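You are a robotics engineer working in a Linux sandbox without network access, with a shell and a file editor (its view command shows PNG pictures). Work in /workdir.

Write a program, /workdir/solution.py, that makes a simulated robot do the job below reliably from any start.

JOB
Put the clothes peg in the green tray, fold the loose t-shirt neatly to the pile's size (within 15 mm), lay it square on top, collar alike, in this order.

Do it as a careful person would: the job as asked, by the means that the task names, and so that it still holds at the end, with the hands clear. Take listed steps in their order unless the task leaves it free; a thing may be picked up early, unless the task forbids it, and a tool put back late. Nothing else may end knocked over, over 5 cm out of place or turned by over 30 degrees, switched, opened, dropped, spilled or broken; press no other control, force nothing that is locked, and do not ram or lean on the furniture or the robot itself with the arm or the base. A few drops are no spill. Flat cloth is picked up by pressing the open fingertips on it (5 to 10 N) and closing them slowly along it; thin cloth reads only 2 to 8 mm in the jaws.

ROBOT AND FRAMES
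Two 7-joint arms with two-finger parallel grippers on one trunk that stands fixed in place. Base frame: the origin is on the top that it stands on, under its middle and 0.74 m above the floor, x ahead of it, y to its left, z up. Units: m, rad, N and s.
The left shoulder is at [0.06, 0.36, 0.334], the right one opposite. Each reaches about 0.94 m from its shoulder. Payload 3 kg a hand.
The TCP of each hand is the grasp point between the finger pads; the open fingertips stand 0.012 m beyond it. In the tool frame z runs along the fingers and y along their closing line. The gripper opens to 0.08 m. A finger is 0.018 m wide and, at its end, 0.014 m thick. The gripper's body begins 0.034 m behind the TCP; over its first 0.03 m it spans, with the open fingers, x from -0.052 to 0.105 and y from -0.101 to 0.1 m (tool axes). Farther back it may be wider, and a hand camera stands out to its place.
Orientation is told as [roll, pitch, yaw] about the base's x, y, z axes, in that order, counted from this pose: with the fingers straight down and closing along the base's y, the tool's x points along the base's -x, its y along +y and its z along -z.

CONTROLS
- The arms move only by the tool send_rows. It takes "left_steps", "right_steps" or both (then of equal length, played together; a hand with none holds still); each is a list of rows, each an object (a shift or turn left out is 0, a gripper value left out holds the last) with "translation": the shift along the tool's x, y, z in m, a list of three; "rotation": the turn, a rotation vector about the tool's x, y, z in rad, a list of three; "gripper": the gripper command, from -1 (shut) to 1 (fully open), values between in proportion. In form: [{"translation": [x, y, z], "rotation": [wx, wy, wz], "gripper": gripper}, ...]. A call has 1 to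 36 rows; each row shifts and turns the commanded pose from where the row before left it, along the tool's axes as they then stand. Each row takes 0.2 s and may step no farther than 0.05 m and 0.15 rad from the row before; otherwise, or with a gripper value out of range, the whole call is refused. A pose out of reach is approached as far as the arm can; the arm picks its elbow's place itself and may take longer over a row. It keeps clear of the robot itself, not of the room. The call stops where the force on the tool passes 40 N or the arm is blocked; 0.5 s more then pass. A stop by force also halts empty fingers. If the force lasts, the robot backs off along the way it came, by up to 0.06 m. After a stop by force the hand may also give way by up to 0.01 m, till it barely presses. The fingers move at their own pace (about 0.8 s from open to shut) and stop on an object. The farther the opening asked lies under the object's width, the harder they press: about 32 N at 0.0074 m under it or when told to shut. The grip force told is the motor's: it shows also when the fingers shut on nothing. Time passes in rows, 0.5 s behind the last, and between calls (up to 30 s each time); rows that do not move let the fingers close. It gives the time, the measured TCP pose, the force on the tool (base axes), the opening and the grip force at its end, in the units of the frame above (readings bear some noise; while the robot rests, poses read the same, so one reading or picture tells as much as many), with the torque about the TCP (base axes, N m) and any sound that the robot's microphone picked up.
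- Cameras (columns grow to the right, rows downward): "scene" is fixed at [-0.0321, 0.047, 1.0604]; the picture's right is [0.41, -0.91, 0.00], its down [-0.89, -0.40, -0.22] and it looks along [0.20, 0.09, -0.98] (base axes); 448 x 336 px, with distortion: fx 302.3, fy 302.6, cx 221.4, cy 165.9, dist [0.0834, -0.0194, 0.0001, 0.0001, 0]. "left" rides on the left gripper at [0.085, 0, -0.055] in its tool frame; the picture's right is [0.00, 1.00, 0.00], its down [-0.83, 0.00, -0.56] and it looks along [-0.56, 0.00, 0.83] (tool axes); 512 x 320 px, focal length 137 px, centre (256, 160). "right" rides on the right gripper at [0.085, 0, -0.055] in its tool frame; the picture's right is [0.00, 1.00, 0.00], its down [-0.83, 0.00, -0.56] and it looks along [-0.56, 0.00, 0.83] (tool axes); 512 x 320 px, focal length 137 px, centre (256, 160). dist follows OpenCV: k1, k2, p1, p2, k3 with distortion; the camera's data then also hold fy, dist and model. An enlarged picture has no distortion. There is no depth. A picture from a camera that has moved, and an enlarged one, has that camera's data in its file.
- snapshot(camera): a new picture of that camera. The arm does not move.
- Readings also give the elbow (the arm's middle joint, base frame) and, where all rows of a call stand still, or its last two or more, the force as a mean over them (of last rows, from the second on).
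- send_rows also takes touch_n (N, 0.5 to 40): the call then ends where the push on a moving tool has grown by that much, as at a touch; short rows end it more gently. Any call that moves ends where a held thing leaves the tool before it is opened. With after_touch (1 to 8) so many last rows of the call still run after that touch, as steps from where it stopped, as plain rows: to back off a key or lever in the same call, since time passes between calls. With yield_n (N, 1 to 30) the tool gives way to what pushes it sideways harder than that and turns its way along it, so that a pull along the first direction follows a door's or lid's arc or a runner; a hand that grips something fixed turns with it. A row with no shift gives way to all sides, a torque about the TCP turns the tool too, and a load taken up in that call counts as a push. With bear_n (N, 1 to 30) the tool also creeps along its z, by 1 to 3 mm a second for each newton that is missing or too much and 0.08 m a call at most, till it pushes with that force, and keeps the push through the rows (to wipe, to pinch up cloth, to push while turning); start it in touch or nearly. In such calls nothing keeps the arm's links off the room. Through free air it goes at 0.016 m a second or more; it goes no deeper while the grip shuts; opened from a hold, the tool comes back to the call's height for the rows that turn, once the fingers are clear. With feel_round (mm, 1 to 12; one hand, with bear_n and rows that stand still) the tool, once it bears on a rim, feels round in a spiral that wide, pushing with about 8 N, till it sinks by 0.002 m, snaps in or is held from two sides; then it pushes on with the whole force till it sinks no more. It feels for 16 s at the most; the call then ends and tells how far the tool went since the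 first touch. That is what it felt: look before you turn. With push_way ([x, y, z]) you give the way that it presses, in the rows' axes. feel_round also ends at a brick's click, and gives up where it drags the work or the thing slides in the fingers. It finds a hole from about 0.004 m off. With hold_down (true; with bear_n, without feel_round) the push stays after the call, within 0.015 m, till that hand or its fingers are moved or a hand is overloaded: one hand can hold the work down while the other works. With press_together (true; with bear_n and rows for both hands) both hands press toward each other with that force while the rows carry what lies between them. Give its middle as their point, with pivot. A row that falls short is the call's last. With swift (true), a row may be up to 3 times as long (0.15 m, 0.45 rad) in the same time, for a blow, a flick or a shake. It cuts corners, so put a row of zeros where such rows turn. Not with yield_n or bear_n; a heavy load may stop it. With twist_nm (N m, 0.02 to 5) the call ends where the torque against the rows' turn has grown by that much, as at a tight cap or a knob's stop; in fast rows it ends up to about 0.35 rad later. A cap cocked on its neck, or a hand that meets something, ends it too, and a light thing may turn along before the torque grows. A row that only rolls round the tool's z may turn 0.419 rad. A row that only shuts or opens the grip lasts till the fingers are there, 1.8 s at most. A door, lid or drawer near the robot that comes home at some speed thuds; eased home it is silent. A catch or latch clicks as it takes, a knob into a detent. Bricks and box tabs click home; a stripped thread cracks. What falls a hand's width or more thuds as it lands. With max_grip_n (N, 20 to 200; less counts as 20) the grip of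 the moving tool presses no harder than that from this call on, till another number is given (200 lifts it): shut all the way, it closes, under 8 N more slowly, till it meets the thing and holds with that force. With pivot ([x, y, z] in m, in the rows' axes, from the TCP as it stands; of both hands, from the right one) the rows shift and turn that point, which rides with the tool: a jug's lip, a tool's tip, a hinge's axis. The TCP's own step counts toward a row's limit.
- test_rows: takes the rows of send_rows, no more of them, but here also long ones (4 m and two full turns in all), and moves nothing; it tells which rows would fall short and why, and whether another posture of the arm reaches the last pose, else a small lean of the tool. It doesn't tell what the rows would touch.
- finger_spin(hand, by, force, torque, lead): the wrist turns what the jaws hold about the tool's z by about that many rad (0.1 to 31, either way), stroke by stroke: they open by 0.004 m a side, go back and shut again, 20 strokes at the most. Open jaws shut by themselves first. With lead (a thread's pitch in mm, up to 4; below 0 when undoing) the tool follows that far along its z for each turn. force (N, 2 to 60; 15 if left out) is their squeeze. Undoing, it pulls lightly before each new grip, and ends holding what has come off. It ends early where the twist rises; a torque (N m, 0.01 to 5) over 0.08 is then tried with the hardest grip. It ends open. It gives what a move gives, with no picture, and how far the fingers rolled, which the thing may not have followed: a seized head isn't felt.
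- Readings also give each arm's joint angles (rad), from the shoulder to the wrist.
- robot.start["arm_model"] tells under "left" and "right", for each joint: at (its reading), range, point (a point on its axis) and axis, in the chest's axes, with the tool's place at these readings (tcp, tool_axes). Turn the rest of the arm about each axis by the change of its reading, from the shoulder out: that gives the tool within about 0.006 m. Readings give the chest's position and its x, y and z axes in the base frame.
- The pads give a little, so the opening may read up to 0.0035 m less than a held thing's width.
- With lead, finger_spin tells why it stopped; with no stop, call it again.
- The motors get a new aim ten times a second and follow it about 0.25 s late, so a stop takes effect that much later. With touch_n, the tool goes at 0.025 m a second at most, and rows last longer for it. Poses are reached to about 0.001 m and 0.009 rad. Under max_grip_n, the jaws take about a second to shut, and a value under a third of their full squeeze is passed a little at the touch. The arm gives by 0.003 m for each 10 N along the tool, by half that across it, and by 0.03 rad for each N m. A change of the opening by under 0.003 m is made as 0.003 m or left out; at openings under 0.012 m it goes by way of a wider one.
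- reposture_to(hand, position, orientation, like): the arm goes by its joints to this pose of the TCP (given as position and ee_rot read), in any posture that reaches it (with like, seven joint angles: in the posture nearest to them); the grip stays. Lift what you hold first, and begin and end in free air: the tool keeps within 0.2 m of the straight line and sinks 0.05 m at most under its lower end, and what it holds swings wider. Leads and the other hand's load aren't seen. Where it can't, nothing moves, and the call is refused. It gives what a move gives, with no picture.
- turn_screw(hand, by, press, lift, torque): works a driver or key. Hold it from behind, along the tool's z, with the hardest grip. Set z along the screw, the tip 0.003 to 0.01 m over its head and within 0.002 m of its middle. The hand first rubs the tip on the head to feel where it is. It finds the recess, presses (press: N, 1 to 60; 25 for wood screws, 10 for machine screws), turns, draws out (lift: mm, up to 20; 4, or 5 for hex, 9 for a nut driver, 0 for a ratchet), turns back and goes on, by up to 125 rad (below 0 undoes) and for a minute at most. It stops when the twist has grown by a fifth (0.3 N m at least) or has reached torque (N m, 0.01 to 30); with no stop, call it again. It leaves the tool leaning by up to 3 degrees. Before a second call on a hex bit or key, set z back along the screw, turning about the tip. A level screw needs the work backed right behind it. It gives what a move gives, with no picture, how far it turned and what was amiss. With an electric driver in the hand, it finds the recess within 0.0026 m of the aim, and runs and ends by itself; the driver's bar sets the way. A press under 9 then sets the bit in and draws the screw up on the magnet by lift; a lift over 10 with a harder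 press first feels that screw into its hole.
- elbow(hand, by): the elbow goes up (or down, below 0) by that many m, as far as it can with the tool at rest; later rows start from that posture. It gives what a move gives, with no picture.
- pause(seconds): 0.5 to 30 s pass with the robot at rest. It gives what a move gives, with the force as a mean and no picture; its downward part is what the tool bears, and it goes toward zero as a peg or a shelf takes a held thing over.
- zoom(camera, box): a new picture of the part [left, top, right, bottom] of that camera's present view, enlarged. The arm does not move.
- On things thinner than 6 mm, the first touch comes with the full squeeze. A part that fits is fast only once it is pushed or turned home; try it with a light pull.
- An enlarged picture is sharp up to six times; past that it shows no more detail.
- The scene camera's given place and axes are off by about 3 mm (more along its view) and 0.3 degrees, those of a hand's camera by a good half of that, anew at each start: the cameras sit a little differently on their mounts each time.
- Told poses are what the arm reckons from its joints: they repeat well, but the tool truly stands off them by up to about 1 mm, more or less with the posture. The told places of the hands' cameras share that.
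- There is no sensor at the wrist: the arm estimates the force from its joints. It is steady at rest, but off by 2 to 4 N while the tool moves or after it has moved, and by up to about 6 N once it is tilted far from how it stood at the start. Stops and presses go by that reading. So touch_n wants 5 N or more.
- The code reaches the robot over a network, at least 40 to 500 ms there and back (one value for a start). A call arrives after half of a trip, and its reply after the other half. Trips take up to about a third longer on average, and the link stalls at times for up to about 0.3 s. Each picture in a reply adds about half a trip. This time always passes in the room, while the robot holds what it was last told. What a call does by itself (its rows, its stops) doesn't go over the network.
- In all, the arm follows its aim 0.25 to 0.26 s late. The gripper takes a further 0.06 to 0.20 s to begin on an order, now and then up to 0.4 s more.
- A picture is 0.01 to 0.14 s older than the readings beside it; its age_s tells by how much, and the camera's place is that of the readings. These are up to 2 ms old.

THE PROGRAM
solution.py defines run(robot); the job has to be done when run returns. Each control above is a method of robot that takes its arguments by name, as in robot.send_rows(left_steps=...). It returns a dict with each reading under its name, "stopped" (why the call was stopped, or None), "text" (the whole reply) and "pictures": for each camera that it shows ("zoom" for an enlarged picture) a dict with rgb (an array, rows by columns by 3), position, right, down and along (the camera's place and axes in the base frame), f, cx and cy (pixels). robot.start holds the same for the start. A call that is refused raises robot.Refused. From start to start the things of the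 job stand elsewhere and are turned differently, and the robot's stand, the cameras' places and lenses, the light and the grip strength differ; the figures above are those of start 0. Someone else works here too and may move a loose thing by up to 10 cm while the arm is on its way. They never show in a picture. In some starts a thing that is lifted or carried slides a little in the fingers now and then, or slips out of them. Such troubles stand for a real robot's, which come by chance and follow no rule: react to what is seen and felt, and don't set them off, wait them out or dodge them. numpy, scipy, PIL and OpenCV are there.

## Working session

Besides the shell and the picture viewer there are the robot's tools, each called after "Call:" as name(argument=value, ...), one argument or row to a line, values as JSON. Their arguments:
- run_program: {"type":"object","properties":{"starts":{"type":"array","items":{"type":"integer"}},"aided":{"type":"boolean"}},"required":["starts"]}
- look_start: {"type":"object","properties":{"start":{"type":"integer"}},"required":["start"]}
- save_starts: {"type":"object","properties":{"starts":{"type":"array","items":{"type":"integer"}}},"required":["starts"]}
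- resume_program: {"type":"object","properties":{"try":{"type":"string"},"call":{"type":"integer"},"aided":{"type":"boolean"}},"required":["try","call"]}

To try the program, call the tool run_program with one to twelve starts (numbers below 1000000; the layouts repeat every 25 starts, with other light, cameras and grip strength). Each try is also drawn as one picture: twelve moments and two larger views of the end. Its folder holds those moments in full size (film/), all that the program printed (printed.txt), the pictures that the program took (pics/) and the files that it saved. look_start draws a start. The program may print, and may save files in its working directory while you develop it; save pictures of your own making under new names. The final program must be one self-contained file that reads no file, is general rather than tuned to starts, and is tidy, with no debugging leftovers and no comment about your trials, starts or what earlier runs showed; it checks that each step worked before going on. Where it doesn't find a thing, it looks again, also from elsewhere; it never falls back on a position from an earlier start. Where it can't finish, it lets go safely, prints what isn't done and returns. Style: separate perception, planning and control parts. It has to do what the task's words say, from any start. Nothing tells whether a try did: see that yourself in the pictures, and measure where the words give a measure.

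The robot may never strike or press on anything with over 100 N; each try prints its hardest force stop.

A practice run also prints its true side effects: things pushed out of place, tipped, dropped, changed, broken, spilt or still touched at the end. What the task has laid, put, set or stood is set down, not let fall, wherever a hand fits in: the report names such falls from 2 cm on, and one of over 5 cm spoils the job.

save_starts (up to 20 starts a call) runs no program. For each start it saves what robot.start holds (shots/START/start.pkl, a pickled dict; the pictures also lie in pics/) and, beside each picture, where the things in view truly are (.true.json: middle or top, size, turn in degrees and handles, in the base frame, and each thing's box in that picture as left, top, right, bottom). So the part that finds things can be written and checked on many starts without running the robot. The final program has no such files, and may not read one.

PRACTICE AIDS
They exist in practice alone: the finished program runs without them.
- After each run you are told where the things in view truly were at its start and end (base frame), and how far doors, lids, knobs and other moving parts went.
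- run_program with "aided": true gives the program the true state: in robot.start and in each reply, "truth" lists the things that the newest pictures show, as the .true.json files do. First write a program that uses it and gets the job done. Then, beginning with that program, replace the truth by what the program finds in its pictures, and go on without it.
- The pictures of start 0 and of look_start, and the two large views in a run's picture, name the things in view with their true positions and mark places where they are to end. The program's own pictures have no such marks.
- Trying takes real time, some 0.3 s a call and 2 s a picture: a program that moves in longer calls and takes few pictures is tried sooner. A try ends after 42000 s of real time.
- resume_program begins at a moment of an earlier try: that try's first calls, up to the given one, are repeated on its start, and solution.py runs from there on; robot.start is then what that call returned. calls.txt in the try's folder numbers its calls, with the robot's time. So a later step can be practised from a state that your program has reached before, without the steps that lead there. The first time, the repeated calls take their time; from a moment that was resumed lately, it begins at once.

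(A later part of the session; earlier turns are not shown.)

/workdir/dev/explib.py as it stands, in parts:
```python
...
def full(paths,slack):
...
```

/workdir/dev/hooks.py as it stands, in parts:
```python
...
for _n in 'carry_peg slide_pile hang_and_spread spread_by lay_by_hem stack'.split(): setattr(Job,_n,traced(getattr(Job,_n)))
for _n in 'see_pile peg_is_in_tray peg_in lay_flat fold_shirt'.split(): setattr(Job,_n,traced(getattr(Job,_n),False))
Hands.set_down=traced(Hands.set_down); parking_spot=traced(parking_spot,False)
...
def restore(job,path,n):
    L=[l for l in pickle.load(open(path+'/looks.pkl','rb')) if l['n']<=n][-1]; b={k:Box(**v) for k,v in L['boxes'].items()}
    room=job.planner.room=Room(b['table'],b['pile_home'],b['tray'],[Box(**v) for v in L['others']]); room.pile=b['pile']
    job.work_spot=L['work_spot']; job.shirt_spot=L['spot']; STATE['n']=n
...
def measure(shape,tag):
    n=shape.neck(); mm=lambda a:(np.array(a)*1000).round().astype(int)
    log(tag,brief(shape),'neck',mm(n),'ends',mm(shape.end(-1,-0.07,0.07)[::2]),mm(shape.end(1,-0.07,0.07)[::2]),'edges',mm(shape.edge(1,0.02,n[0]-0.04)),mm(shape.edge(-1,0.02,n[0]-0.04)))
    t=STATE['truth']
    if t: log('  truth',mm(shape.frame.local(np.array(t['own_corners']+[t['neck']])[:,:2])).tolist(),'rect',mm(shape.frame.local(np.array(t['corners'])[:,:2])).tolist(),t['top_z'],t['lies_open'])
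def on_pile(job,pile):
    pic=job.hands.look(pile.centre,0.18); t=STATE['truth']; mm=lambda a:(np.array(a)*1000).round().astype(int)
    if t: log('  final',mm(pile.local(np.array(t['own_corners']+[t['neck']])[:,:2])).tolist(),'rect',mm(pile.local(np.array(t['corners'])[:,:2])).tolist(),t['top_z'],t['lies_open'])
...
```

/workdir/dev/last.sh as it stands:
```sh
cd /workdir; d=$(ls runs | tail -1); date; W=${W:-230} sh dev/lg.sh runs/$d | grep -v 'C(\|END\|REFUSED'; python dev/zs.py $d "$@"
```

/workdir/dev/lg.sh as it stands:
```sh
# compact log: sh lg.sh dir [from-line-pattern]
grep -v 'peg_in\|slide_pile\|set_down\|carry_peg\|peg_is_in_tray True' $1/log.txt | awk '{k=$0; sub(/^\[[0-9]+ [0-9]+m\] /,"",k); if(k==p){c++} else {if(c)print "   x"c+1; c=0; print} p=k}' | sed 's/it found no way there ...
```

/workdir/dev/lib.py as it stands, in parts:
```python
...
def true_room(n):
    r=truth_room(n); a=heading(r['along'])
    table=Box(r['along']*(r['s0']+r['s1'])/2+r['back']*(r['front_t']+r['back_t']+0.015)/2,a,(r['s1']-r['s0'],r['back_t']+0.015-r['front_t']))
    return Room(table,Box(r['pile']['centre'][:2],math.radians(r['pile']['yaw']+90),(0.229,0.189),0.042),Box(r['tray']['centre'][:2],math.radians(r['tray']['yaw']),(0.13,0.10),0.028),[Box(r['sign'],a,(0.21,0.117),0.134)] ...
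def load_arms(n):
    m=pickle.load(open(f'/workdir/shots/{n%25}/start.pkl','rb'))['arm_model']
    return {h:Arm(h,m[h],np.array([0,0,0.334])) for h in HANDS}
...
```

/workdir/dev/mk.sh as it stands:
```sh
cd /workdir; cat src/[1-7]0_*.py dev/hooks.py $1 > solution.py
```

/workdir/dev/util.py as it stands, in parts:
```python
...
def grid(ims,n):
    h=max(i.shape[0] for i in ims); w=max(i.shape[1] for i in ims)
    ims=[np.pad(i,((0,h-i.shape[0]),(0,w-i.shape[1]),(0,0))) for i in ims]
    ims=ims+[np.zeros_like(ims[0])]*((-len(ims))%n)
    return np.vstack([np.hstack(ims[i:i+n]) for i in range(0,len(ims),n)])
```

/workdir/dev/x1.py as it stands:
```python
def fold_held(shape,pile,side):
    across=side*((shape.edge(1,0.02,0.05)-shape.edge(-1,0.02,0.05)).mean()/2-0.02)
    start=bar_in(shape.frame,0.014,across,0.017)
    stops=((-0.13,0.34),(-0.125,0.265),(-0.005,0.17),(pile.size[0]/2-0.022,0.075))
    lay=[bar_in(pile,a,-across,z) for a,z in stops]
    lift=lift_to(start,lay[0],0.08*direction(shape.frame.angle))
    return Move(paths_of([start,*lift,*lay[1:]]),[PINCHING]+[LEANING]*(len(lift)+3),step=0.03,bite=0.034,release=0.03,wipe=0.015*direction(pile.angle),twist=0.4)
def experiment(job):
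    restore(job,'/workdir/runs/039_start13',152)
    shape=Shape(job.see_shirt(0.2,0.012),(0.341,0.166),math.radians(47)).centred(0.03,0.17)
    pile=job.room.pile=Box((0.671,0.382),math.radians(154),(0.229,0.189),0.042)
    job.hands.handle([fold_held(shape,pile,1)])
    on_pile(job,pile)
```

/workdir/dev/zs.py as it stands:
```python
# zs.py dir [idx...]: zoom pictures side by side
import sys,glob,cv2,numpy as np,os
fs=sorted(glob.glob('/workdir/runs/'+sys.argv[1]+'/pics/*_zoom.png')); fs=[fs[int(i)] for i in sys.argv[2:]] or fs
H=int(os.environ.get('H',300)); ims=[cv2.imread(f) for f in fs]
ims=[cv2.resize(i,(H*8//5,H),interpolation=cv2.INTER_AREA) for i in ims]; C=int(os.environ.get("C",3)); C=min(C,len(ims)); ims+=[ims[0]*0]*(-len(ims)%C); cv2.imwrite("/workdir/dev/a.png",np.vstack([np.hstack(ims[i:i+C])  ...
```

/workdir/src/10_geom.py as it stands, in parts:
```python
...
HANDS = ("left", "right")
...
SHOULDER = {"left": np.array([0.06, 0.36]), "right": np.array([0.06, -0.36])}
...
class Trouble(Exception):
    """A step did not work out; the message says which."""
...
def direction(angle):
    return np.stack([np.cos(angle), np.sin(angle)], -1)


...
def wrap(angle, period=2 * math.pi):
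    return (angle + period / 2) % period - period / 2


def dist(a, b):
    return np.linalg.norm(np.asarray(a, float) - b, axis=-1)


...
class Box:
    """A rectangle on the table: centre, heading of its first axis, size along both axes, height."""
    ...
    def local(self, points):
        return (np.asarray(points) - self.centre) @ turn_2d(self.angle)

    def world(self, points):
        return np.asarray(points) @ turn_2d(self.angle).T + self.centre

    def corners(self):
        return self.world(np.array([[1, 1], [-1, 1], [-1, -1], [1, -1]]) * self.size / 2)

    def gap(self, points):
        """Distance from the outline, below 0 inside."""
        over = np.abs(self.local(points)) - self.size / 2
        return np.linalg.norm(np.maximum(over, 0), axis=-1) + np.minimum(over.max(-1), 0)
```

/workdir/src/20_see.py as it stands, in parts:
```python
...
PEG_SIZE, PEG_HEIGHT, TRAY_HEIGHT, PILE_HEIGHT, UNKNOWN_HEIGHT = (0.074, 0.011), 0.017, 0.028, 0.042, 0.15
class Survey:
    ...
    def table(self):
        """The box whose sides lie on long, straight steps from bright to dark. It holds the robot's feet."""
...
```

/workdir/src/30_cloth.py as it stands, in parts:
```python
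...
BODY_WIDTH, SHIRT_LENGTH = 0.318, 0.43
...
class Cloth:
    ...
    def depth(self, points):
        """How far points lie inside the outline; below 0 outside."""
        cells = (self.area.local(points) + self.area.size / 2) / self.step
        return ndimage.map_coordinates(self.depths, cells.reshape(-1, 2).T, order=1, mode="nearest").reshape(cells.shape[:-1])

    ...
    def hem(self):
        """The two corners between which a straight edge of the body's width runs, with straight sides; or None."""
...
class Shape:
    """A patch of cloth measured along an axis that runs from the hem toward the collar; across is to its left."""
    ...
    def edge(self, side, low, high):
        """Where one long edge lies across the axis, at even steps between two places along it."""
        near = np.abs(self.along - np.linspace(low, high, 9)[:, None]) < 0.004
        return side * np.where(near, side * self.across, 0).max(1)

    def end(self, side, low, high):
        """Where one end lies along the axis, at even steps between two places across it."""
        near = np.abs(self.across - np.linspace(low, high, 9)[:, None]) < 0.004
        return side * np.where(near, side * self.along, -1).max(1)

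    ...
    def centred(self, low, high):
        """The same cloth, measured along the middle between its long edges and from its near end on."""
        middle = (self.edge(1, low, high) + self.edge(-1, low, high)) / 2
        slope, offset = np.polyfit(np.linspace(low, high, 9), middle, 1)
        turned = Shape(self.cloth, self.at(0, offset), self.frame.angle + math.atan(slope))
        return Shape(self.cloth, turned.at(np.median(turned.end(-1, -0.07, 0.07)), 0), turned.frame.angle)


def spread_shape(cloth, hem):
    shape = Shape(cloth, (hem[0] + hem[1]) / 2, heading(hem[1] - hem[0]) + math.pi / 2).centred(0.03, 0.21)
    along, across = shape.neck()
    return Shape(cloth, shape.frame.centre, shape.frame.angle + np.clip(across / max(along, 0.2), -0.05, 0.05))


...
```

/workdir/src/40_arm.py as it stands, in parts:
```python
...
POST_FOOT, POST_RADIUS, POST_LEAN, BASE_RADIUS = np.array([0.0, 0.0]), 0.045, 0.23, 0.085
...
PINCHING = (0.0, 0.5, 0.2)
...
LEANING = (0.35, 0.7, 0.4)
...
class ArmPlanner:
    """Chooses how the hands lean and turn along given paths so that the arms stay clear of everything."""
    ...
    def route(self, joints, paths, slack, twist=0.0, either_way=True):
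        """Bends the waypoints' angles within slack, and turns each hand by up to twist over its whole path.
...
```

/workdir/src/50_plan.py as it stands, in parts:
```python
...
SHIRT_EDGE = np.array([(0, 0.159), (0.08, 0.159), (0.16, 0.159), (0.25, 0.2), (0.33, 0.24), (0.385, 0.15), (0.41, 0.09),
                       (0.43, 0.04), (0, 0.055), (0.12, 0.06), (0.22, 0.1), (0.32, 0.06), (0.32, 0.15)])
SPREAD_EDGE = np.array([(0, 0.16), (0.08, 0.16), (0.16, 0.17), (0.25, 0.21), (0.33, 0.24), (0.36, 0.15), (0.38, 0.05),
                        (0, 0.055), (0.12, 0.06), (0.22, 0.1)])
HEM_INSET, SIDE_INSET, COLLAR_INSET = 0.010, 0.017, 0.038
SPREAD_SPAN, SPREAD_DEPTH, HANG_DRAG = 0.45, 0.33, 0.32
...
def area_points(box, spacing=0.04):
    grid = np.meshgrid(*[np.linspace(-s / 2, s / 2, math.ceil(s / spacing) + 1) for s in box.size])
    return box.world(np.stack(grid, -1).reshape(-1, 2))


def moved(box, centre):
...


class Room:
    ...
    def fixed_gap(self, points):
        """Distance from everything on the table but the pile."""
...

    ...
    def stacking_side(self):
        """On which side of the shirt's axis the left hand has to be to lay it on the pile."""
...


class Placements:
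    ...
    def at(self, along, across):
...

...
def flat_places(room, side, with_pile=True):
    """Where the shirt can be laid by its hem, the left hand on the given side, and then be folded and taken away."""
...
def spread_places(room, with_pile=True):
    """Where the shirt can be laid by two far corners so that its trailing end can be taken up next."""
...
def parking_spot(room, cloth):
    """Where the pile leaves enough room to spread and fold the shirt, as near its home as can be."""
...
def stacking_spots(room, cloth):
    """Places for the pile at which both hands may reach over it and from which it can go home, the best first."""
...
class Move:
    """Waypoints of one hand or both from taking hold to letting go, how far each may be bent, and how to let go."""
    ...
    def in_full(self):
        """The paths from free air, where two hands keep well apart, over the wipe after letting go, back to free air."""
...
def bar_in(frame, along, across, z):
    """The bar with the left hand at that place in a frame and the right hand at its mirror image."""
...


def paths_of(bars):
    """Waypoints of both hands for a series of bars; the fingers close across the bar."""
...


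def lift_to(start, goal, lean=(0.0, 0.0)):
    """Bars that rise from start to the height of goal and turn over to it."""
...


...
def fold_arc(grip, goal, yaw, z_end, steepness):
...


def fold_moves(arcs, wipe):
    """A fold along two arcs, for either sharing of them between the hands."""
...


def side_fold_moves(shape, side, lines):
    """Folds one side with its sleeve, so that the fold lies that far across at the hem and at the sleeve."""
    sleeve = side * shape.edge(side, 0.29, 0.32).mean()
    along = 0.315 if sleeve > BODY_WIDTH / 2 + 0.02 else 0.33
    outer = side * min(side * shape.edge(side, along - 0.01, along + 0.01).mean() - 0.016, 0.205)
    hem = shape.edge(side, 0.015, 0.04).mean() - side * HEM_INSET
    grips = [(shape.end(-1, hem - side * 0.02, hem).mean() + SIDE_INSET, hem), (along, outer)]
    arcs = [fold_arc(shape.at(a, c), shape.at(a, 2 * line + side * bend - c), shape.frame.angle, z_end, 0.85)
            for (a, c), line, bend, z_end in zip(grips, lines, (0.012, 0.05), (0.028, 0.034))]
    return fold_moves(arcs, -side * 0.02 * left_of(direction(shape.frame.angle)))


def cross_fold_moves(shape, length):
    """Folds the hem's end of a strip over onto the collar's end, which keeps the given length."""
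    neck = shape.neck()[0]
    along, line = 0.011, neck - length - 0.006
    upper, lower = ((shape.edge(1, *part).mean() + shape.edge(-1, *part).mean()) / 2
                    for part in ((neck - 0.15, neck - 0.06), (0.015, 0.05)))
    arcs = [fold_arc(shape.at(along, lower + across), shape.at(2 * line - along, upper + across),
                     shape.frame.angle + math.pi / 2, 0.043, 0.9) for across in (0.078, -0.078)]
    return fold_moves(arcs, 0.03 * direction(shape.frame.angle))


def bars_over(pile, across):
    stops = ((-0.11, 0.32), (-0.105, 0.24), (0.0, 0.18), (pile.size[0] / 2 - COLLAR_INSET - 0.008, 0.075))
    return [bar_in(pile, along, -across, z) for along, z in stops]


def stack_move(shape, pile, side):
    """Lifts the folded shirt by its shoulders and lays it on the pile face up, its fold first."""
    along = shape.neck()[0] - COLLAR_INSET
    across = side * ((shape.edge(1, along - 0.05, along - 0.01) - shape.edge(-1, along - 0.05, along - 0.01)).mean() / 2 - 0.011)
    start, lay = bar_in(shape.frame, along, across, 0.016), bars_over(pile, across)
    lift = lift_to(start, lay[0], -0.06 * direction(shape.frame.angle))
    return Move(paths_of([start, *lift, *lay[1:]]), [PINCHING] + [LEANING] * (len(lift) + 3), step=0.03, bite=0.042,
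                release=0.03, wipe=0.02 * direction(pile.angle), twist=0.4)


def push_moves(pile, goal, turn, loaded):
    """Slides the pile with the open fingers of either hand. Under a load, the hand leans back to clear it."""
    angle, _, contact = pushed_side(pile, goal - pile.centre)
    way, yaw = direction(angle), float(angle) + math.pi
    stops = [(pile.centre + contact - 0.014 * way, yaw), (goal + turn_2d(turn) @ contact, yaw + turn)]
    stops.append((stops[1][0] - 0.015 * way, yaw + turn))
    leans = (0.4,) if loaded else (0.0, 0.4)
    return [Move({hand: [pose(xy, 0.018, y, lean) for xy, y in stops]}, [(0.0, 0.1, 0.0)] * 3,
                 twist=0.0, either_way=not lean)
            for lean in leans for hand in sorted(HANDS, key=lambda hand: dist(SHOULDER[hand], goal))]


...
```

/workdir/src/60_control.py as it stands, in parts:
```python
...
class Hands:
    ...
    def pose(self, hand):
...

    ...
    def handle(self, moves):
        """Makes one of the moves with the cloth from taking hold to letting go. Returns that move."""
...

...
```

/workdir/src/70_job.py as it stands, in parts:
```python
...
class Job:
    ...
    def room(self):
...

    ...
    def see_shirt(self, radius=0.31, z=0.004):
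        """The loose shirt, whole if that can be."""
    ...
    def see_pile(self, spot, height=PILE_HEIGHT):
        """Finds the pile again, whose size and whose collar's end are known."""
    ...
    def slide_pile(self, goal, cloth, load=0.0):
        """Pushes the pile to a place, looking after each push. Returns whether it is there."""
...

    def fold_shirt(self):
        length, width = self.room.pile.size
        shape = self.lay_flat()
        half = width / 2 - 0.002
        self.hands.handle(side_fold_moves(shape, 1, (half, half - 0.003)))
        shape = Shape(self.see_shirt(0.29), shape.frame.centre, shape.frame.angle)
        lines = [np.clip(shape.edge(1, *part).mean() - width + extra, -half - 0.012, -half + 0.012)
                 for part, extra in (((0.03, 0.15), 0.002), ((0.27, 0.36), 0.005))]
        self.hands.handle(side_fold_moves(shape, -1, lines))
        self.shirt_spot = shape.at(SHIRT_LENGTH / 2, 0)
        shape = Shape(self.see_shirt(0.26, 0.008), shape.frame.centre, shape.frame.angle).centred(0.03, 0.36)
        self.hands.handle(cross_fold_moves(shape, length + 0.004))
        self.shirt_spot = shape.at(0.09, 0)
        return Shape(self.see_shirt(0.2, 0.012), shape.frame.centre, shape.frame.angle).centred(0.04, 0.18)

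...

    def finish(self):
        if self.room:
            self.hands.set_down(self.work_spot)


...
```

Call:
resume_program(
  try="039_start13",
  call=148,
  aided=true,
)

```text
start 13: the program ran to its end; ended at 334 s after 6 calls; force stops 0; side effects: none; picture: runs/041_start13/film.png
truly, at the start (base frame, m): clothes peg middle [0.12, 0.08, 0.007], turned -98.0 degrees; green tray top [0.399, 0.535, 0.004], turned 166.0 degrees; orange t-shirt middle [0.35, 0.151, 0.022], its own corners (two of the hem, then the upper outer ends) [[0.403, 0.135, 0.003], [0.343, 0.149, 0.002], [0.367, 0.219, 0.001], [0.306, 0.036, 0.002]], the middle of its top edge [0.292, 0.155, 0.002], 22% lying open; green tray middle [0.399, 0.535, 0.014], turned 76.0 degrees; price sign middle [0.362, 0.727, 0.067], turned 45.0 degrees; folded orange t-shirt middle [0.661, 0.374, 0.031], turned 66.0 degrees; folded orange t-shirt middle [0.653, 0.384, 0.01], turned 63.0 degrees
truly, at the end (base frame, m): clothes peg middle [0.393, 0.535, 0.011], turned -94.0 degrees; green tray top [0.399, 0.535, 0.004], turned 166.0 degrees; orange t-shirt middle [0.41, 0.242, 0.012], its own corners (two of the hem, then the upper outer ends) [[0.485, 0.277, 0.017], [0.438, 0.329, 0.013], [0.402, 0.269, 0.011], [0.461, 0.231, 0.02]], the middle of its top edge [0.491, 0.333, 0.002], 31% lying open; folded orange t-shirt middle [0.672, 0.383, 0.031], turned 63.0 degrees; folded orange t-shirt middle [0.657, 0.389, 0.01], turned 63.0 degrees; green tray middle [0.399, 0.535, 0.014], turned 76.0 degrees
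Not done ['put the peg in the tray', 'fold the t-shirt', 'lay it on the pile'] there is no room for the arms to make a move
```

```bash
H=340 C=2 sh /workdir/dev/last.sh -1; cd /workdir; grep -A2 'send_rows' runs/041*/calllog.txt | cut -c1-100 | grep -v TEXT | head -24
```

```text
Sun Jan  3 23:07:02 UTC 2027
[156 3m] choose FAILED [-.009]
[156 3m] GAVE UP there is no room for the arms to make a move
#157 send_rows 1 cpu 1.5 real 2.6s t=332.1
    left p=[0.4618, 0.2435, 0.3202] rot=[0.0, 0.251, -0.283] F=[-1.3, -0.3, 1.3] w=0.0348 g=0.0 J=[0
#158 send_rows 1 cpu 0.0 real 1.0s t=333.4
    right p=[0.4469, -0.5234, 0.3002] rot=[0.002, 0.003, -0.398] F=[0.8, 2.2, -0.3] w=0.035 g=0.0 J=
[158 4m] END
```

View /workdir/dev/a.png

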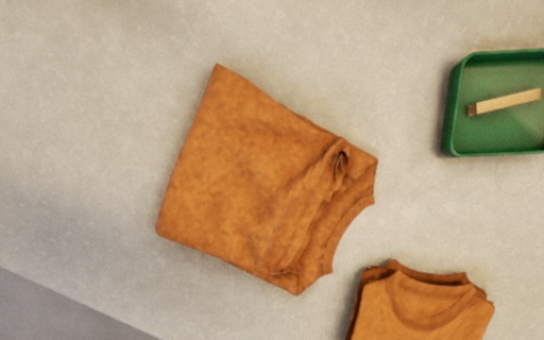

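```bash
cd /workdir; grep route runs/041*/calllog.txt; sed -i 's/bar_in(pile,a,-across,z)/bar_in(pile,-a,-across,z)/; s/mean()\/2-0.02)/mean()\/2-0.014)/; s/wipe=0.015/wipe=-0.015/' dev/x1.py; sh dev/mk.sh dev/x1.py
```

```text
    route choose r.reach@6/11:-0.009 arms@1/11:-0.008
```

Call:
resume_program(
  try="039_start13",
  call=148,
  aided=true,
)

```text
start 13: the program ran to its end; ended at 333 s after 6 calls; force stops 0; side effects: none; picture: runs/042_start13/film.png
truly, at the start (base frame, m): clothes peg middle [0.12, 0.08, 0.007], turned -98.0 degrees; green tray top [0.399, 0.535, 0.004], turned 166.0 degrees; orange t-shirt middle [0.35, 0.151, 0.022], its own corners (two of the hem, then the upper outer ends) [[0.403, 0.135, 0.003], [0.343, 0.149, 0.002], [0.367, 0.219, 0.001], [0.306, 0.036, 0.002]], the middle of its top edge [0.292, 0.155, 0.002], 22% lying open; green tray middle [0.399, 0.535, 0.014], turned 76.0 degrees; price sign middle [0.362, 0.727, 0.067], turned 45.0 degrees; folded orange t-shirt middle [0.661, 0.374, 0.031], turned 66.0 degrees; folded orange t-shirt middle [0.653, 0.384, 0.01], turned 63.0 degrees
truly, at the end (base frame, m): clothes peg middle [0.393, 0.535, 0.011], turned -94.0 degrees; green tray top [0.399, 0.535, 0.004], turned 166.0 degrees; orange t-shirt middle [0.41, 0.242, 0.012], its own corners (two of the hem, then the upper outer ends) [[0.485, 0.277, 0.017], [0.438, 0.329, 0.013], [0.402, 0.269, 0.011], [0.461, 0.231, 0.02]], the middle of its top edge [0.491, 0.333, 0.002], 31% lying open; folded orange t-shirt middle [0.672, 0.383, 0.031], turned 63.0 degrees; folded orange t-shirt middle [0.657, 0.389, 0.01], turned 63.0 degrees; green tray middle [0.399, 0.535, 0.014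], turned 76.0 degrees
Not done ['put the peg in the tray', 'fold the t-shirt', 'lay it on the pile'] there is no room for the arms to make a move
```

```bash
H=340 C=2 sh /workdir/dev/last.sh -1; cd /workdir; grep route runs/042*/calllog.txt
```

```text
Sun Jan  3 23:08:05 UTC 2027
[156 0m] choose FAILED [-.007]
[156 0m] GAVE UP there is no room for the arms to make a move
    route choose r.reach@10/11:-0.007 arms@6/11:0.005
```

View /workdir/dev/a.png

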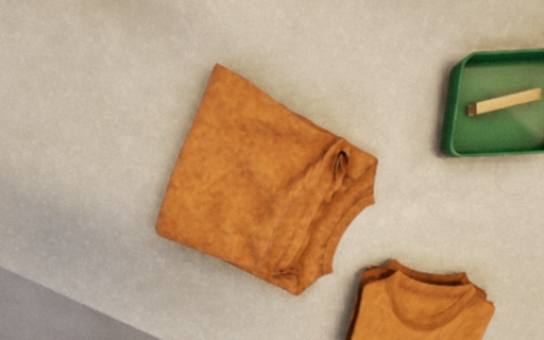

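```bash
cd /workdir; sed -i 's/bar_in(pile,-a,-across,z)/bar_in(pile,-a,-across,z-0.042)/; s/pile=job.room.pile=Box((0.671,0.382)/pile=Box((0.42,0.15)/' dev/x1.py; sh dev/mk.sh dev/x1.py
```

```text
(no output)
```

Call:
resume_program(
  try="039_start13",
  call=148,
  aided=true,
)

```text
start 13: the program ran to its end; ended at 372 s after 22 calls; force stops 0; side effects: none; picture: runs/043_start13/film.png
truly, at the start (base frame, m): clothes peg middle [0.12, 0.08, 0.007], turned -98.0 degrees; green tray top [0.399, 0.535, 0.004], turned 166.0 degrees; orange t-shirt middle [0.35, 0.151, 0.022], its own corners (two of the hem, then the upper outer ends) [[0.403, 0.135, 0.003], [0.343, 0.149, 0.002], [0.367, 0.219, 0.001], [0.306, 0.036, 0.002]], the middle of its top edge [0.292, 0.155, 0.002], 22% lying open; green tray middle [0.399, 0.535, 0.014], turned 76.0 degrees; price sign middle [0.362, 0.727, 0.067], turned 45.0 degrees; folded orange t-shirt middle [0.661, 0.374, 0.031], turned 66.0 degrees; folded orange t-shirt middle [0.653, 0.384, 0.01], turned 63.0 degrees
truly, at the end (base frame, m): clothes peg middle [0.393, 0.535, 0.011], turned -94.0 degrees; green tray top [0.399, 0.535, 0.004], turned 166.0 degrees; orange t-shirt middle [0.435, 0.144, 0.013], its own corners (two of the hem, then the upper outer ends) [[0.338, 0.077, 0.008], [0.433, 0.238, 0.011], [0.407, 0.184, 0.008], [0.376, 0.144, 0.005]], the middle of its top edge [0.311, 0.204, 0.002], 35% lying open; folded orange t-shirt middle [0.672, 0.383, 0.031], turned 63.0 degrees; folded orange t-shirt middle [0.657, 0.389, 0.01], turned 63.0 degrees
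```

```bash
H=340 C=2 sh /workdir/dev/last.sh -1
```

```text
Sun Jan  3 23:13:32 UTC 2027
[156 0m] choose [.01] 1 {L: ([.287, .235], [.555, .181]), R: ([.415, .116], [.478, .024])}
[161 1m] shut {L: .0056, R: .0068}
[172 5m] final [[42, 102], [27, -85], [27, -25], [37, 25], [122, -1]] rect [[104, 105], [-113, 88], [-118, -92], [110, -100]] .037 .35
```

View /workdir/dev/a.png

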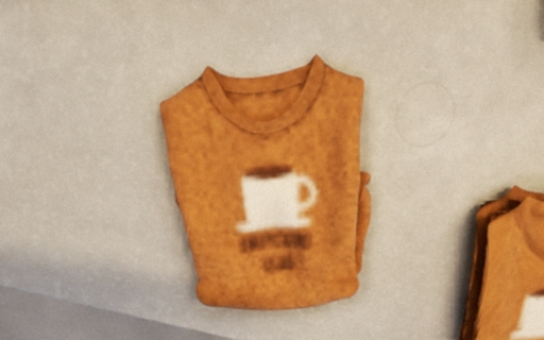

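```bash
cd /workdir; python - <<'E'
p='src/50_plan.py'; s=open(p).read()
a=s.index("def cross_fold_moves"); b=s.index("def push_moves")
s=s[:a]+'''def cross_fold_moves(shape, length):
    """Folds the hem's end of a strip over onto the collar's end, which keeps the given length."""
    neck = shape.neck()[0]
    along, line = 0.012, neck - length - 0.014
    upper, lower = shape.middle(neck - 0.15, neck - 0.06).mean(), shape.middle(0.015, 0.05).mean()
    half = max(shape.width(0.015, 0.05).mean() / 2 - 0.014, 0.074)
    arcs = [fold_arc(shape.at(along, lower + across), shape.at(2 * line - along, upper + across),
                     shape.frame.angle + math.pi / 2, 0.043, 0.9) for across in (half, -half)]
    return fold_moves(arcs, 0.03 * direction(shape.frame.angle))


def bars_over(pile, across):
    """Bars by which a folded shirt that hangs from its fold is laid on the pile, collar first."""
    stops = ((0.13, 0.3), (0.13, 0.218), (0.01, 0.125), (0.021 - pile.size[0] / 2, 0.033))
    return [bar_in(pile, along, -across, pile.height + z) for along, z in stops]


def stack_move(shape, pile, side, gain):
    """Lifts the folded shirt by its fold and lays it on the pile face up; the upper part grows by gain."""
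    across = side * max(shape.width(0.02, 0.05).mean() / 2 - 0.012, 0.076)
    start, lay = bar_in(shape.frame, gain, across, 0.017), bars_over(pile, across + side * 0.002)
    lift = lift_to(start, lay[0], 0.08 * direction(shape.frame.angle))
    return Move(paths_of([start, *lift, *lay[1:]]), [PINCHING] + [LEANING] * (len(lift) + 3), step=0.035, bite=0.034,
                release=0.03, wipe=-0.015 * direction(pile.angle), twist=0.4)


'''+s[b:]
s=s.replace("HEM_INSET, SIDE_INSET, COLLAR_INSET = 0.010, 0.017, 0.038","HEM_INSET, SIDE_INSET = 0.010, 0.017").replace("(0.012, 0.05), (0.028, 0.034)","(0.010, 0.036), (0.028, 0.034)")
open(p,'w').write(s)
p='src/30_cloth.py'; s=open(p).read()
s=s.replace('''    def end(self''','''    def middle(self, low, high):
        return (self.edge(1, low, high) + self.edge(-1, low, high)) / 2

    def width(self, low, high):
        return self.edge(1, low, high) - self.edge(-1, low, high)

    def end(self''')
s=s.replace("""        middle = (self.edge(1, low, high) + self.edge(-1, low, high)) / 2
        slope, offset = np.polyfit(np.linspace(low, high, 9), middle, 1)""","""        slope, offset = np.polyfit(np.linspace(low, high, 9), self.middle(low, high), 1)""")
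open(p,'w').write(s)
p='src/70_job.py'; s=open(p).read()
a=s.index("    def fold_shirt"); b=s.index("    def finish")
s=s[:a]+'''    def fold_sides(self, shape, width):
        """Folds both sides of the flat shirt in. Returns the strip."""
        half = width / 2
        self.hands.handle(side_fold_moves(shape, 1, (half, half)))
        self.shirt_spot = shape.at(SHIRT_LENGTH / 2, -0.04)
        shape = Shape(self.see_shirt(0.28), shape.frame.centre, shape.frame.angle)
        edges = np.array([shape.edge(1, *part).mean() for part in ((0.03, 0.12), (0.27, 0.36))])
        if np.abs(edges - half).max() > 0.025:
            raise Trouble("the first side was not folded in straight")
        self.hands.handle(side_fold_moves(shape, -1, 0.7 * (edges - half) - half))
        self.shirt_spot = shape.at(SHIRT_LENGTH / 2, 0)
        return Shape(self.see_shirt(0.26, 0.008), shape.frame.centre, shape.frame.angle).centred(0.03, 0.36)

    def fold_across(self, strip, length):
        """Folds the strip in two. Returns the package, measured from its fold, and the length of its collar's part."""
        neck = strip.at(*strip.neck())
        self.hands.handle(cross_fold_moves(strip, length))
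        self.shirt_spot = strip.at(0.32, 0)
        package = Shape(self.see_shirt(0.2, 0.014), strip.at(0.21, 0), strip.frame.angle).centred(0.04, 0.17)
        return package, package.frame.local(neck)[0]

    def stack(self, package, length):
        outside, side = lambda points: -package.cloth.depth(points), self.room.stacking_side()
        self.see_pile(self.room.pile.centre)
        parked, best = self.room.pile, (-1.0, None)
        for spot in itertools.islice(stacking_spots(self.room, outside), 25):
            self.room.pile = moved(parked, spot)
            paths, slack = stack_move(package, self.room.pile, side, 0.012).in_full()
            spare = self.planner.route({}, {hand: path[-6:] for hand, path in paths.items()}, slack[-6:], 0.4)[1]
            best = max(best, (spare, tuple(spot)))
            if spare > (0.003 if dist(spot, self.room.pile_home.centre) < 0.025 else 0.008):
                break
        self.room.pile = parked
        self.slide_pile(np.array(best[1]), outside)
        self.hands.handle([stack_move(package, self.room.pile, side, np.clip(0.229 - length, 0.007, 0.03))])
        self.see_pile(self.room.pile.centre, PILE_HEIGHT + 0.03)
        if dist(self.room.pile.centre, self.room.pile_home.centre) > 0.03:
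            self.slide_pile(self.room.pile_home.centre, no_cloth, 0.03)

'''+s[b:]
open(p,'w').write(s)
p='dev/hooks.py'; s=open(p).read()
s=s.replace("lay_flat fold_shirt","lay_flat")
open(p,'w').write(s)
E
cat > dev/x1.py <<'E'
def experiment(job):
    restore(job,'/workdir/runs/031_start13',105)
    cloth=job.see_shirt(); shape=spread_shape(cloth,cloth.hem())
    strip=job.fold_sides(shape,0.18); measure(strip,'strip')
    package,length=job.fold_across(strip,0.217); measure(package,f'package {length:.3f}')
    job.stack(package,length)
    on_pile(job,job.room.pile)
E
sh dev/mk.sh dev/x1.py
```

```text
(no output)
```

Call:
resume_program(
  try="031_start13",
  call=103,
  aided=true,
)

```text
start 13: the program ran to its end; ended at 354 s after 55 calls; force stops 0; side effects: none; picture: runs/044_start13/film.png
truly, at the start (base frame, m): clothes peg middle [0.12, 0.08, 0.007], turned -98.0 degrees; green tray top [0.399, 0.535, 0.004], turned 166.0 degrees; orange t-shirt middle [0.35, 0.151, 0.022], its own corners (two of the hem, then the upper outer ends) [[0.403, 0.135, 0.003], [0.343, 0.149, 0.002], [0.367, 0.219, 0.001], [0.306, 0.036, 0.002]], the middle of its top edge [0.292, 0.155, 0.002], 22% lying open; green tray middle [0.399, 0.535, 0.014], turned 76.0 degrees; price sign middle [0.362, 0.727, 0.067], turned 45.0 degrees; folded orange t-shirt middle [0.661, 0.374, 0.031], turned 66.0 degrees; folded orange t-shirt middle [0.653, 0.384, 0.01], turned 63.0 degrees
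truly, at the end (base frame, m): clothes peg middle [0.393, 0.535, 0.011], turned -94.0 degrees; green tray top [0.399, 0.535, 0.004], turned 166.0 degrees; orange t-shirt middle [0.423, 0.256, 0.014], its own corners (two of the hem, then the upper outer ends) [[0.525, 0.326, 0.007], [0.466, 0.361, 0.005], [0.409, 0.262, 0.011], [0.454, 0.237, 0.016]], the middle of its top edge [0.486, 0.342, 0.002], 26% lying open; folded orange t-shirt middle [0.672, 0.383, 0.031], turned 63.0 degrees; folded orange t-shirt middle [0.657, 0.389, 0.01], turned 63.0 degrees
Not done ['put the peg in the tray', 'fold the t-shirt', 'lay it on the pile'] there is no room for the arms to make a move
```

```bash
H=300 sh /workdir/dev/last.sh 2 3 -1
```

```text
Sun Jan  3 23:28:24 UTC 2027
[107 0m] choose [-.004, .009] 2 {L: ([.278, .391], [.424, .264]), R: ([.116, .136], [.214, .051])}
[112 1m] shut {L: .006, R: .0028}
[122 3m] choose [.028] 1 {L: ([.336, -.06], [.24, .023]), R: ([.566, .141], [.432, .258])}
[127 4m] shut {L: .002, R: .0032}
[137 6m] strip Shape(Box([.215 .022],49,[. .])) neck [430 2] ends [ 0 1 2 -1 -5] [418 424 417 423 422] edges [90 90 91 93 92 91 91 89 88] [-89 -92 -92 -93 -93 -92 -91 -88 -88]
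[137 6m] truth [[5, -28], [5, 25], [313, 14], [310, -37], [424, 2]] rect [[0, 91], [1, -90], [416, -87], [417, 88]] .036 .53
[137 6m] choose [-.015, .002] 2 {L: ([.279, -.019], [.546, .284]), R: ([.165, .082], [.432, .385])}
[143 7m] shut {L: .0034, R: .0024}
[154 10m] package .214 Shape(Box([.364 .179],52,[. .])) neck [211 7] ends [ 5 2 0 -1 -1] [206 212 197 201 202] edges [95 93 93 94 93 92 91 91 90] [-94 -94 -93 -92 -92 -92 -91 -90 -90]
[154 10m] truth [[215, -35], [206, 33], [93, 16], [101, -34], [203, 6]] rect [[2, 87], [7, -88], [208, -79], [197, 91]] .04 .26
[154 10m] > stack Shape(Box([.364 .179],52,[. .])) .214
[158 10m] < see_pile Box([.671 .382],154,[.23 .184])
[158 10m] choose FAILED [-.012]
[158 10m] ! stack there is no room for the arms to make a move
[158 10m] GAVE UP there is no room for the arms to make a move
```

View /workdir/dev/a.png

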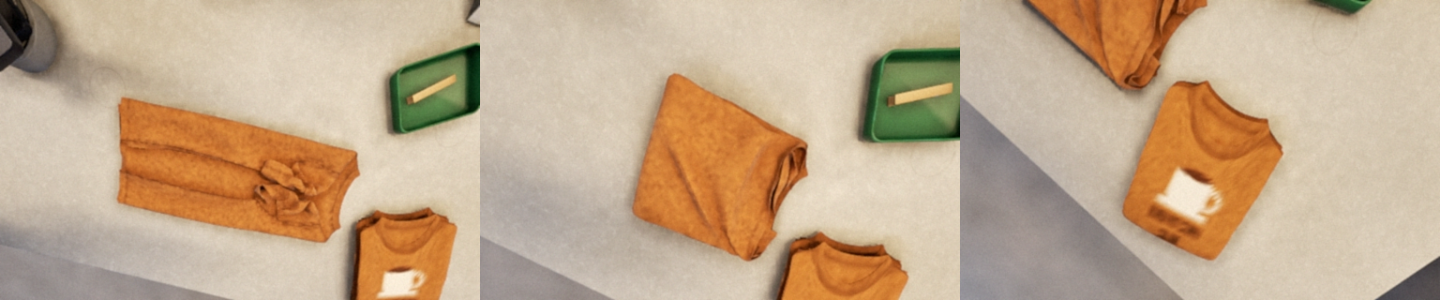

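```bash
cd /workdir/dev; grep route ../runs/044*/calllog.txt | tail -8; cat > st.py <<'E'
from lib import *
for n in range(int(sys.argv[1]),25,2):
    if n==22 and not os.path.exists('/workdir/shots/22'): continue
    try: room=true_room(n)
    except Exception as e: print(n,'?',e); continue
    P=ArmPlanner(load_arms(n),room); side=room.stacking_side(); home=room.pile; out=[]
    way=direction(room.table.angle); way=way*np.sign(way@((0.35,0)-home.centre))
    for d in np.arange(0,0.4,0.03):
        room.pile=moved(home,home.centre+d*way)
        m=Move(paths_of(bars_over(room.pile,side*0.082)),[LEANING]*4,wipe=-0.015*direction(home.angle)); paths,slack=m.in_full()
        sp=P.route({}, {h:p[1:] for h,p in paths.items()},slack[1:],0.4)[1]; out.append(int(sp*1000))
        if sp>0.005: break
    print(n,'table',int(math.degrees(room.table.angle)),'pile',home.centre,int(math.degrees(home.angle)),side,'d %.2f'%d,out[-5:])
E
export OMP_NUM_THREADS=1; (python st.py 0 & python st.py 1; wait) | sort -n
```

```text
    route choose arms@1/7:-0.004
    route choose r.under@1/7:-0.015 arms@1/7:-0.006
    route choose r.pole@1/7:0.002 arms@6/7:0.006
    route refit arms@1/6:0.005 r.pole@1/6:0.005
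    route choose r.reach@10/11:-0.012 arms@1/11:-0.011
0 table 45 pile [0.539 0.228] 132 1 d 0.00 [36]
1 table -45 pile [ 0.447 -0.589] 63 -1 d 0.39 [-112, -116, -125, -116, -115]
2 table 45 pile [0.592 0.246] 136 1 d 0.00 [30]
3 table 45 pile [0.569 0.266] 126 1 d 0.00 [34]
4 table -45 pile [ 0.495 -0.619] 41 -1 d 0.39 [-25, -46, -84, -86, -108]
5 table 90 pile [0.473 0.506] 181 1 d 0.06 [-69, -18, 33]
6 table 45 pile [0.467 0.229] 138 1 d 0.00 [23]
7 table 45 pile [0.67  0.357] 129 1 d 0.00 [35]
8 table 45 pile [0.656 0.36 ] 150 1 d 0.00 [27]
9 table 45 pile [0.6   0.351] 147 1 d 0.00 [25]
10 table 45 pile [0.655 0.346] 125 1 d 0.00 [25]
11 table 45 pile [0.581 0.274] 131 1 d 0.00 [32]
12 table 45 pile [0.54  0.268] 149 1 d 0.00 [28]
13 table 45 pile [0.661 0.374] 156 1 d 0.00 [5]
14 table 45 pile [0.666 0.378] 151 1 d 0.00 [27]
15 table -45 pile [ 0.446 -0.625] 50 -1 d 0.39 [-90, -115, -119, -127, -103]
16 table 45 pile [0.608 0.354] 118 1 d 0.00 [43]
17 table 45 pile [0.582 0.318] 148 1 d 0.00 [30]
18 table 45 pile [0.594 0.336] 115 1 d 0.00 [23]
19 table 45 pile [0.656 0.364] 154 1 d 0.00 [30]
20 table 45 pile [0.536 0.256] 126 1 d 0.00 [29]
21 table -45 pile [ 0.475 -0.605] 31 -1 d 0.39 [-67, -68, -103, -85, -88]
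22 table 45 pile [0.659 0.335] 144 1 d 0.00 [28]
23 table -45 pile [ 0.318 -0.427] 44 -1 d 0.39 [-176, -252, -241, -232, -178]
24 table -45 pile [ 0.283 -0.438] 43 -1 d 0.39 [-227, -311, -257, -187, -141]
```

```bash
cd /workdir/dev; cat >> lib.py <<'E'
class Map:
    def __init__(s,room,text,k=280):
        s.k=k; s.im=np.full((int(1.15*k),int(1.6*k),3),120,'u1'); s.poly(room.table.corners(),(235,235,235),True)
        for b,c in [(room.pile_home,(0,120,255)),(room.tray,(0,160,0))]+[(o,(60,60,60)) for o in room.others]: s.poly(b.corners(),c)
        s.dot(room.pile_home.world([0.1,0]),0.01,(0,120,255))
        for p,r in [(POST_FOOT,POST_RADIUS)]+[(b,BASE_RADIUS) for b in SHOULDER.values()]: s.dot(p,r,(0,0,0))
        cv2.putText(s.im,text,(3,15),0,0.5,(0,0,255),1)
    def px(s,p): p=np.asarray(p); return np.stack([(0.8-p[...,1])*s.k,(1.0-p[...,0])*s.k],-1).round().astype('i4')
    def poly(s,p,c,fill=False): cv2.fillPoly(s.im,[s.px(p)],c) if fill else cv2.polylines(s.im,[s.px(p)],True,c,1)
    def dot(s,p,r,c): cv2.circle(s.im,tuple(map(int,s.px(p))),max(1,int(r*s.k)),c,-1)
    def shirt(s,f,c,E=None): E=SHIRT_EDGE[:8] if E is None else E; s.poly(f.world(np.r_[E,E[::-1]*[1,-1]]),c)
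E
cat > st.py <<'E'
from lib import *
from multiprocessing import Pool
def one(n):
    room=true_room(n); P=ArmPlanner(load_arms(n),room); side=room.stacking_side(); home=room.pile; M=Map(room,str(n))
    for x in np.arange(0.2,0.75,0.05):
        for y in np.arange(-0.65,0.55,0.05):
            room.pile=moved(home,(x,y))
            if dist((x,y),home.centre)>0.4 or room.fixed_gap(area_points(room.pile)).min()<0 or room.table.gap(room.pile.centre)>-0.1: continue
            m=Move(paths_of(bars_over(room.pile,side*0.082)),[LEANING]*4,wipe=-0.015*direction(home.angle)); paths,slack=m.in_full()
            sp=P.route({}, {h:p[1:] for h,p in paths.items()},slack[1:],0.4)[1]
            M.dot((x,y),0.012,(0,200,0) if sp>0.01 else (0,200,200) if sp>-0.005 else (0,0,200))
    room.pile=home
    M.shirt(flat_places(room,side,False).best()[0][0],(255,0,0)); M.shirt(spread_places(room,False).best()[0][0],(255,0,255),SPREAD_EDGE[:7])
    M.poly(moved(home,parking_spot(room,no_cloth)).corners(),(0,200,255))
    return M.im
cv2.imwrite('a.png',grid(Pool(2).map(one,[1,21,24,5,13,6]),3))
E
time python st.py
```

```text
real	0m53.195s
user	1m31.892s
sys	0m1.051s
```

View /workdir/dev/a.png

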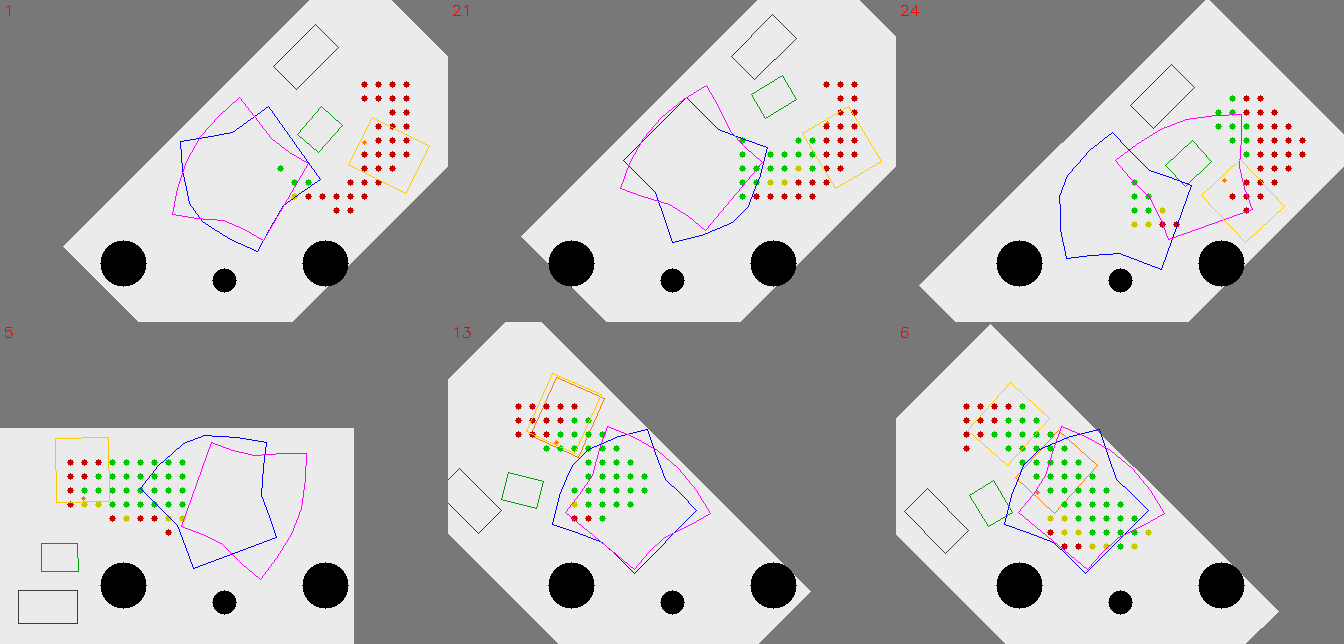

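```bash
cd /workdir; cat > dev/x1.py <<'E'
def one_hand(shape,pile,gain):
    moves=[]
    for hand in sorted(HANDS,key=lambda h:dist(SHOULDER[h],pile.centre)):
        yaw=shape.frame.angle+math.pi/2; end=yaw+wrap(pile.angle+math.pi-shape.frame.angle)
        stops=((0.13,0.29),(0.13,0.218),(0.01,0.125),(0.021-pile.size[0]/2,0.033))
        path=[pose(shape.at(gain,0),0.017,yaw),pose(shape.at(0.09,0),0.15,yaw),pose(shape.at(0.19,0),0.3,yaw)]+[pose(pile.world([a,0]),pile.height+z,end) for a,z in stops]
        moves.append(Move({hand:path},[PINCHING]+[(0.3,0.1,0.05)]*6,step=0.035,bite=0.034,release=0.03,wipe=-0.015*direction(pile.angle),twist=0.0))
    return moves
def experiment(job):
    restore(job,'/workdir/runs/044_start13',154)
    shape=Shape(job.see_shirt(0.2,0.014),(0.364,0.179),math.radians(52)).centred(0.04,0.17)
    pile=job.room.pile=Box((0.671,0.382),math.radians(154),(0.229,0.189),0.042)
    job.hands.handle(one_hand(shape,pile,0.014))
    on_pile(job,pile)
E
sh dev/mk.sh dev/x1.py; grep zoom runs/044_start13/calls.txt | tail -2
```

```text
152 343.8 s zoom
156 349.0 s zoom
```

Call:
resume_program(
  try="044_start13",
  call=150,
  aided=true,
)

```text
start 13: the program ran to its end; ended at 374 s after 16 calls; force stops 0; side effects: none; picture: runs/045_start13/film.png
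truly, at the start (base frame, m): clothes peg middle [0.12, 0.08, 0.007], turned -98.0 degrees; green tray top [0.399, 0.535, 0.004], turned 166.0 degrees; orange t-shirt middle [0.35, 0.151, 0.022], its own corners (two of the hem, then the upper outer ends) [[0.403, 0.135, 0.003], [0.343, 0.149, 0.002], [0.367, 0.219, 0.001], [0.306, 0.036, 0.002]], the middle of its top edge [0.292, 0.155, 0.002], 22% lying open; green tray middle [0.399, 0.535, 0.014], turned 76.0 degrees; price sign middle [0.362, 0.727, 0.067], turned 45.0 degrees; folded orange t-shirt middle [0.661, 0.374, 0.031], turned 66.0 degrees; folded orange t-shirt middle [0.653, 0.384, 0.01], turned 63.0 degrees
truly, at the end (base frame, m): orange t-shirt middle [0.657, 0.39, 0.06], its own corners (two of the hem, then the upper outer ends) [[0.558, 0.355, 0.052], [0.641, 0.45, 0.043], [0.617, 0.503, 0.028], [0.621, 0.365, 0.063]], the middle of its top edge [0.602, 0.448, 0.043], 27% lying open; folded orange t-shirt middle [0.672, 0.383, 0.031], turned 63.0 degrees; folded orange t-shirt middle [0.657, 0.389, 0.01], turned 63.0 degrees; green tray middle [0.399, 0.535, 0.014], turned 76.0 degrees
```

```bash
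H=340 sh /workdir/dev/last.sh -1
```

```text
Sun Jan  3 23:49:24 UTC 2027
[156 11m] choose [.023] 1 {L: ([.373, .191], [.769, .334])}
[160 13m] shut {L: .0036}
[168 16m] final [[90, 74], [57, -48], [102, -85], [37, 37], [91, -29]] rect [[110, 67], [-87, 80], [-62, -72], [120, -94]] .088 .27
```

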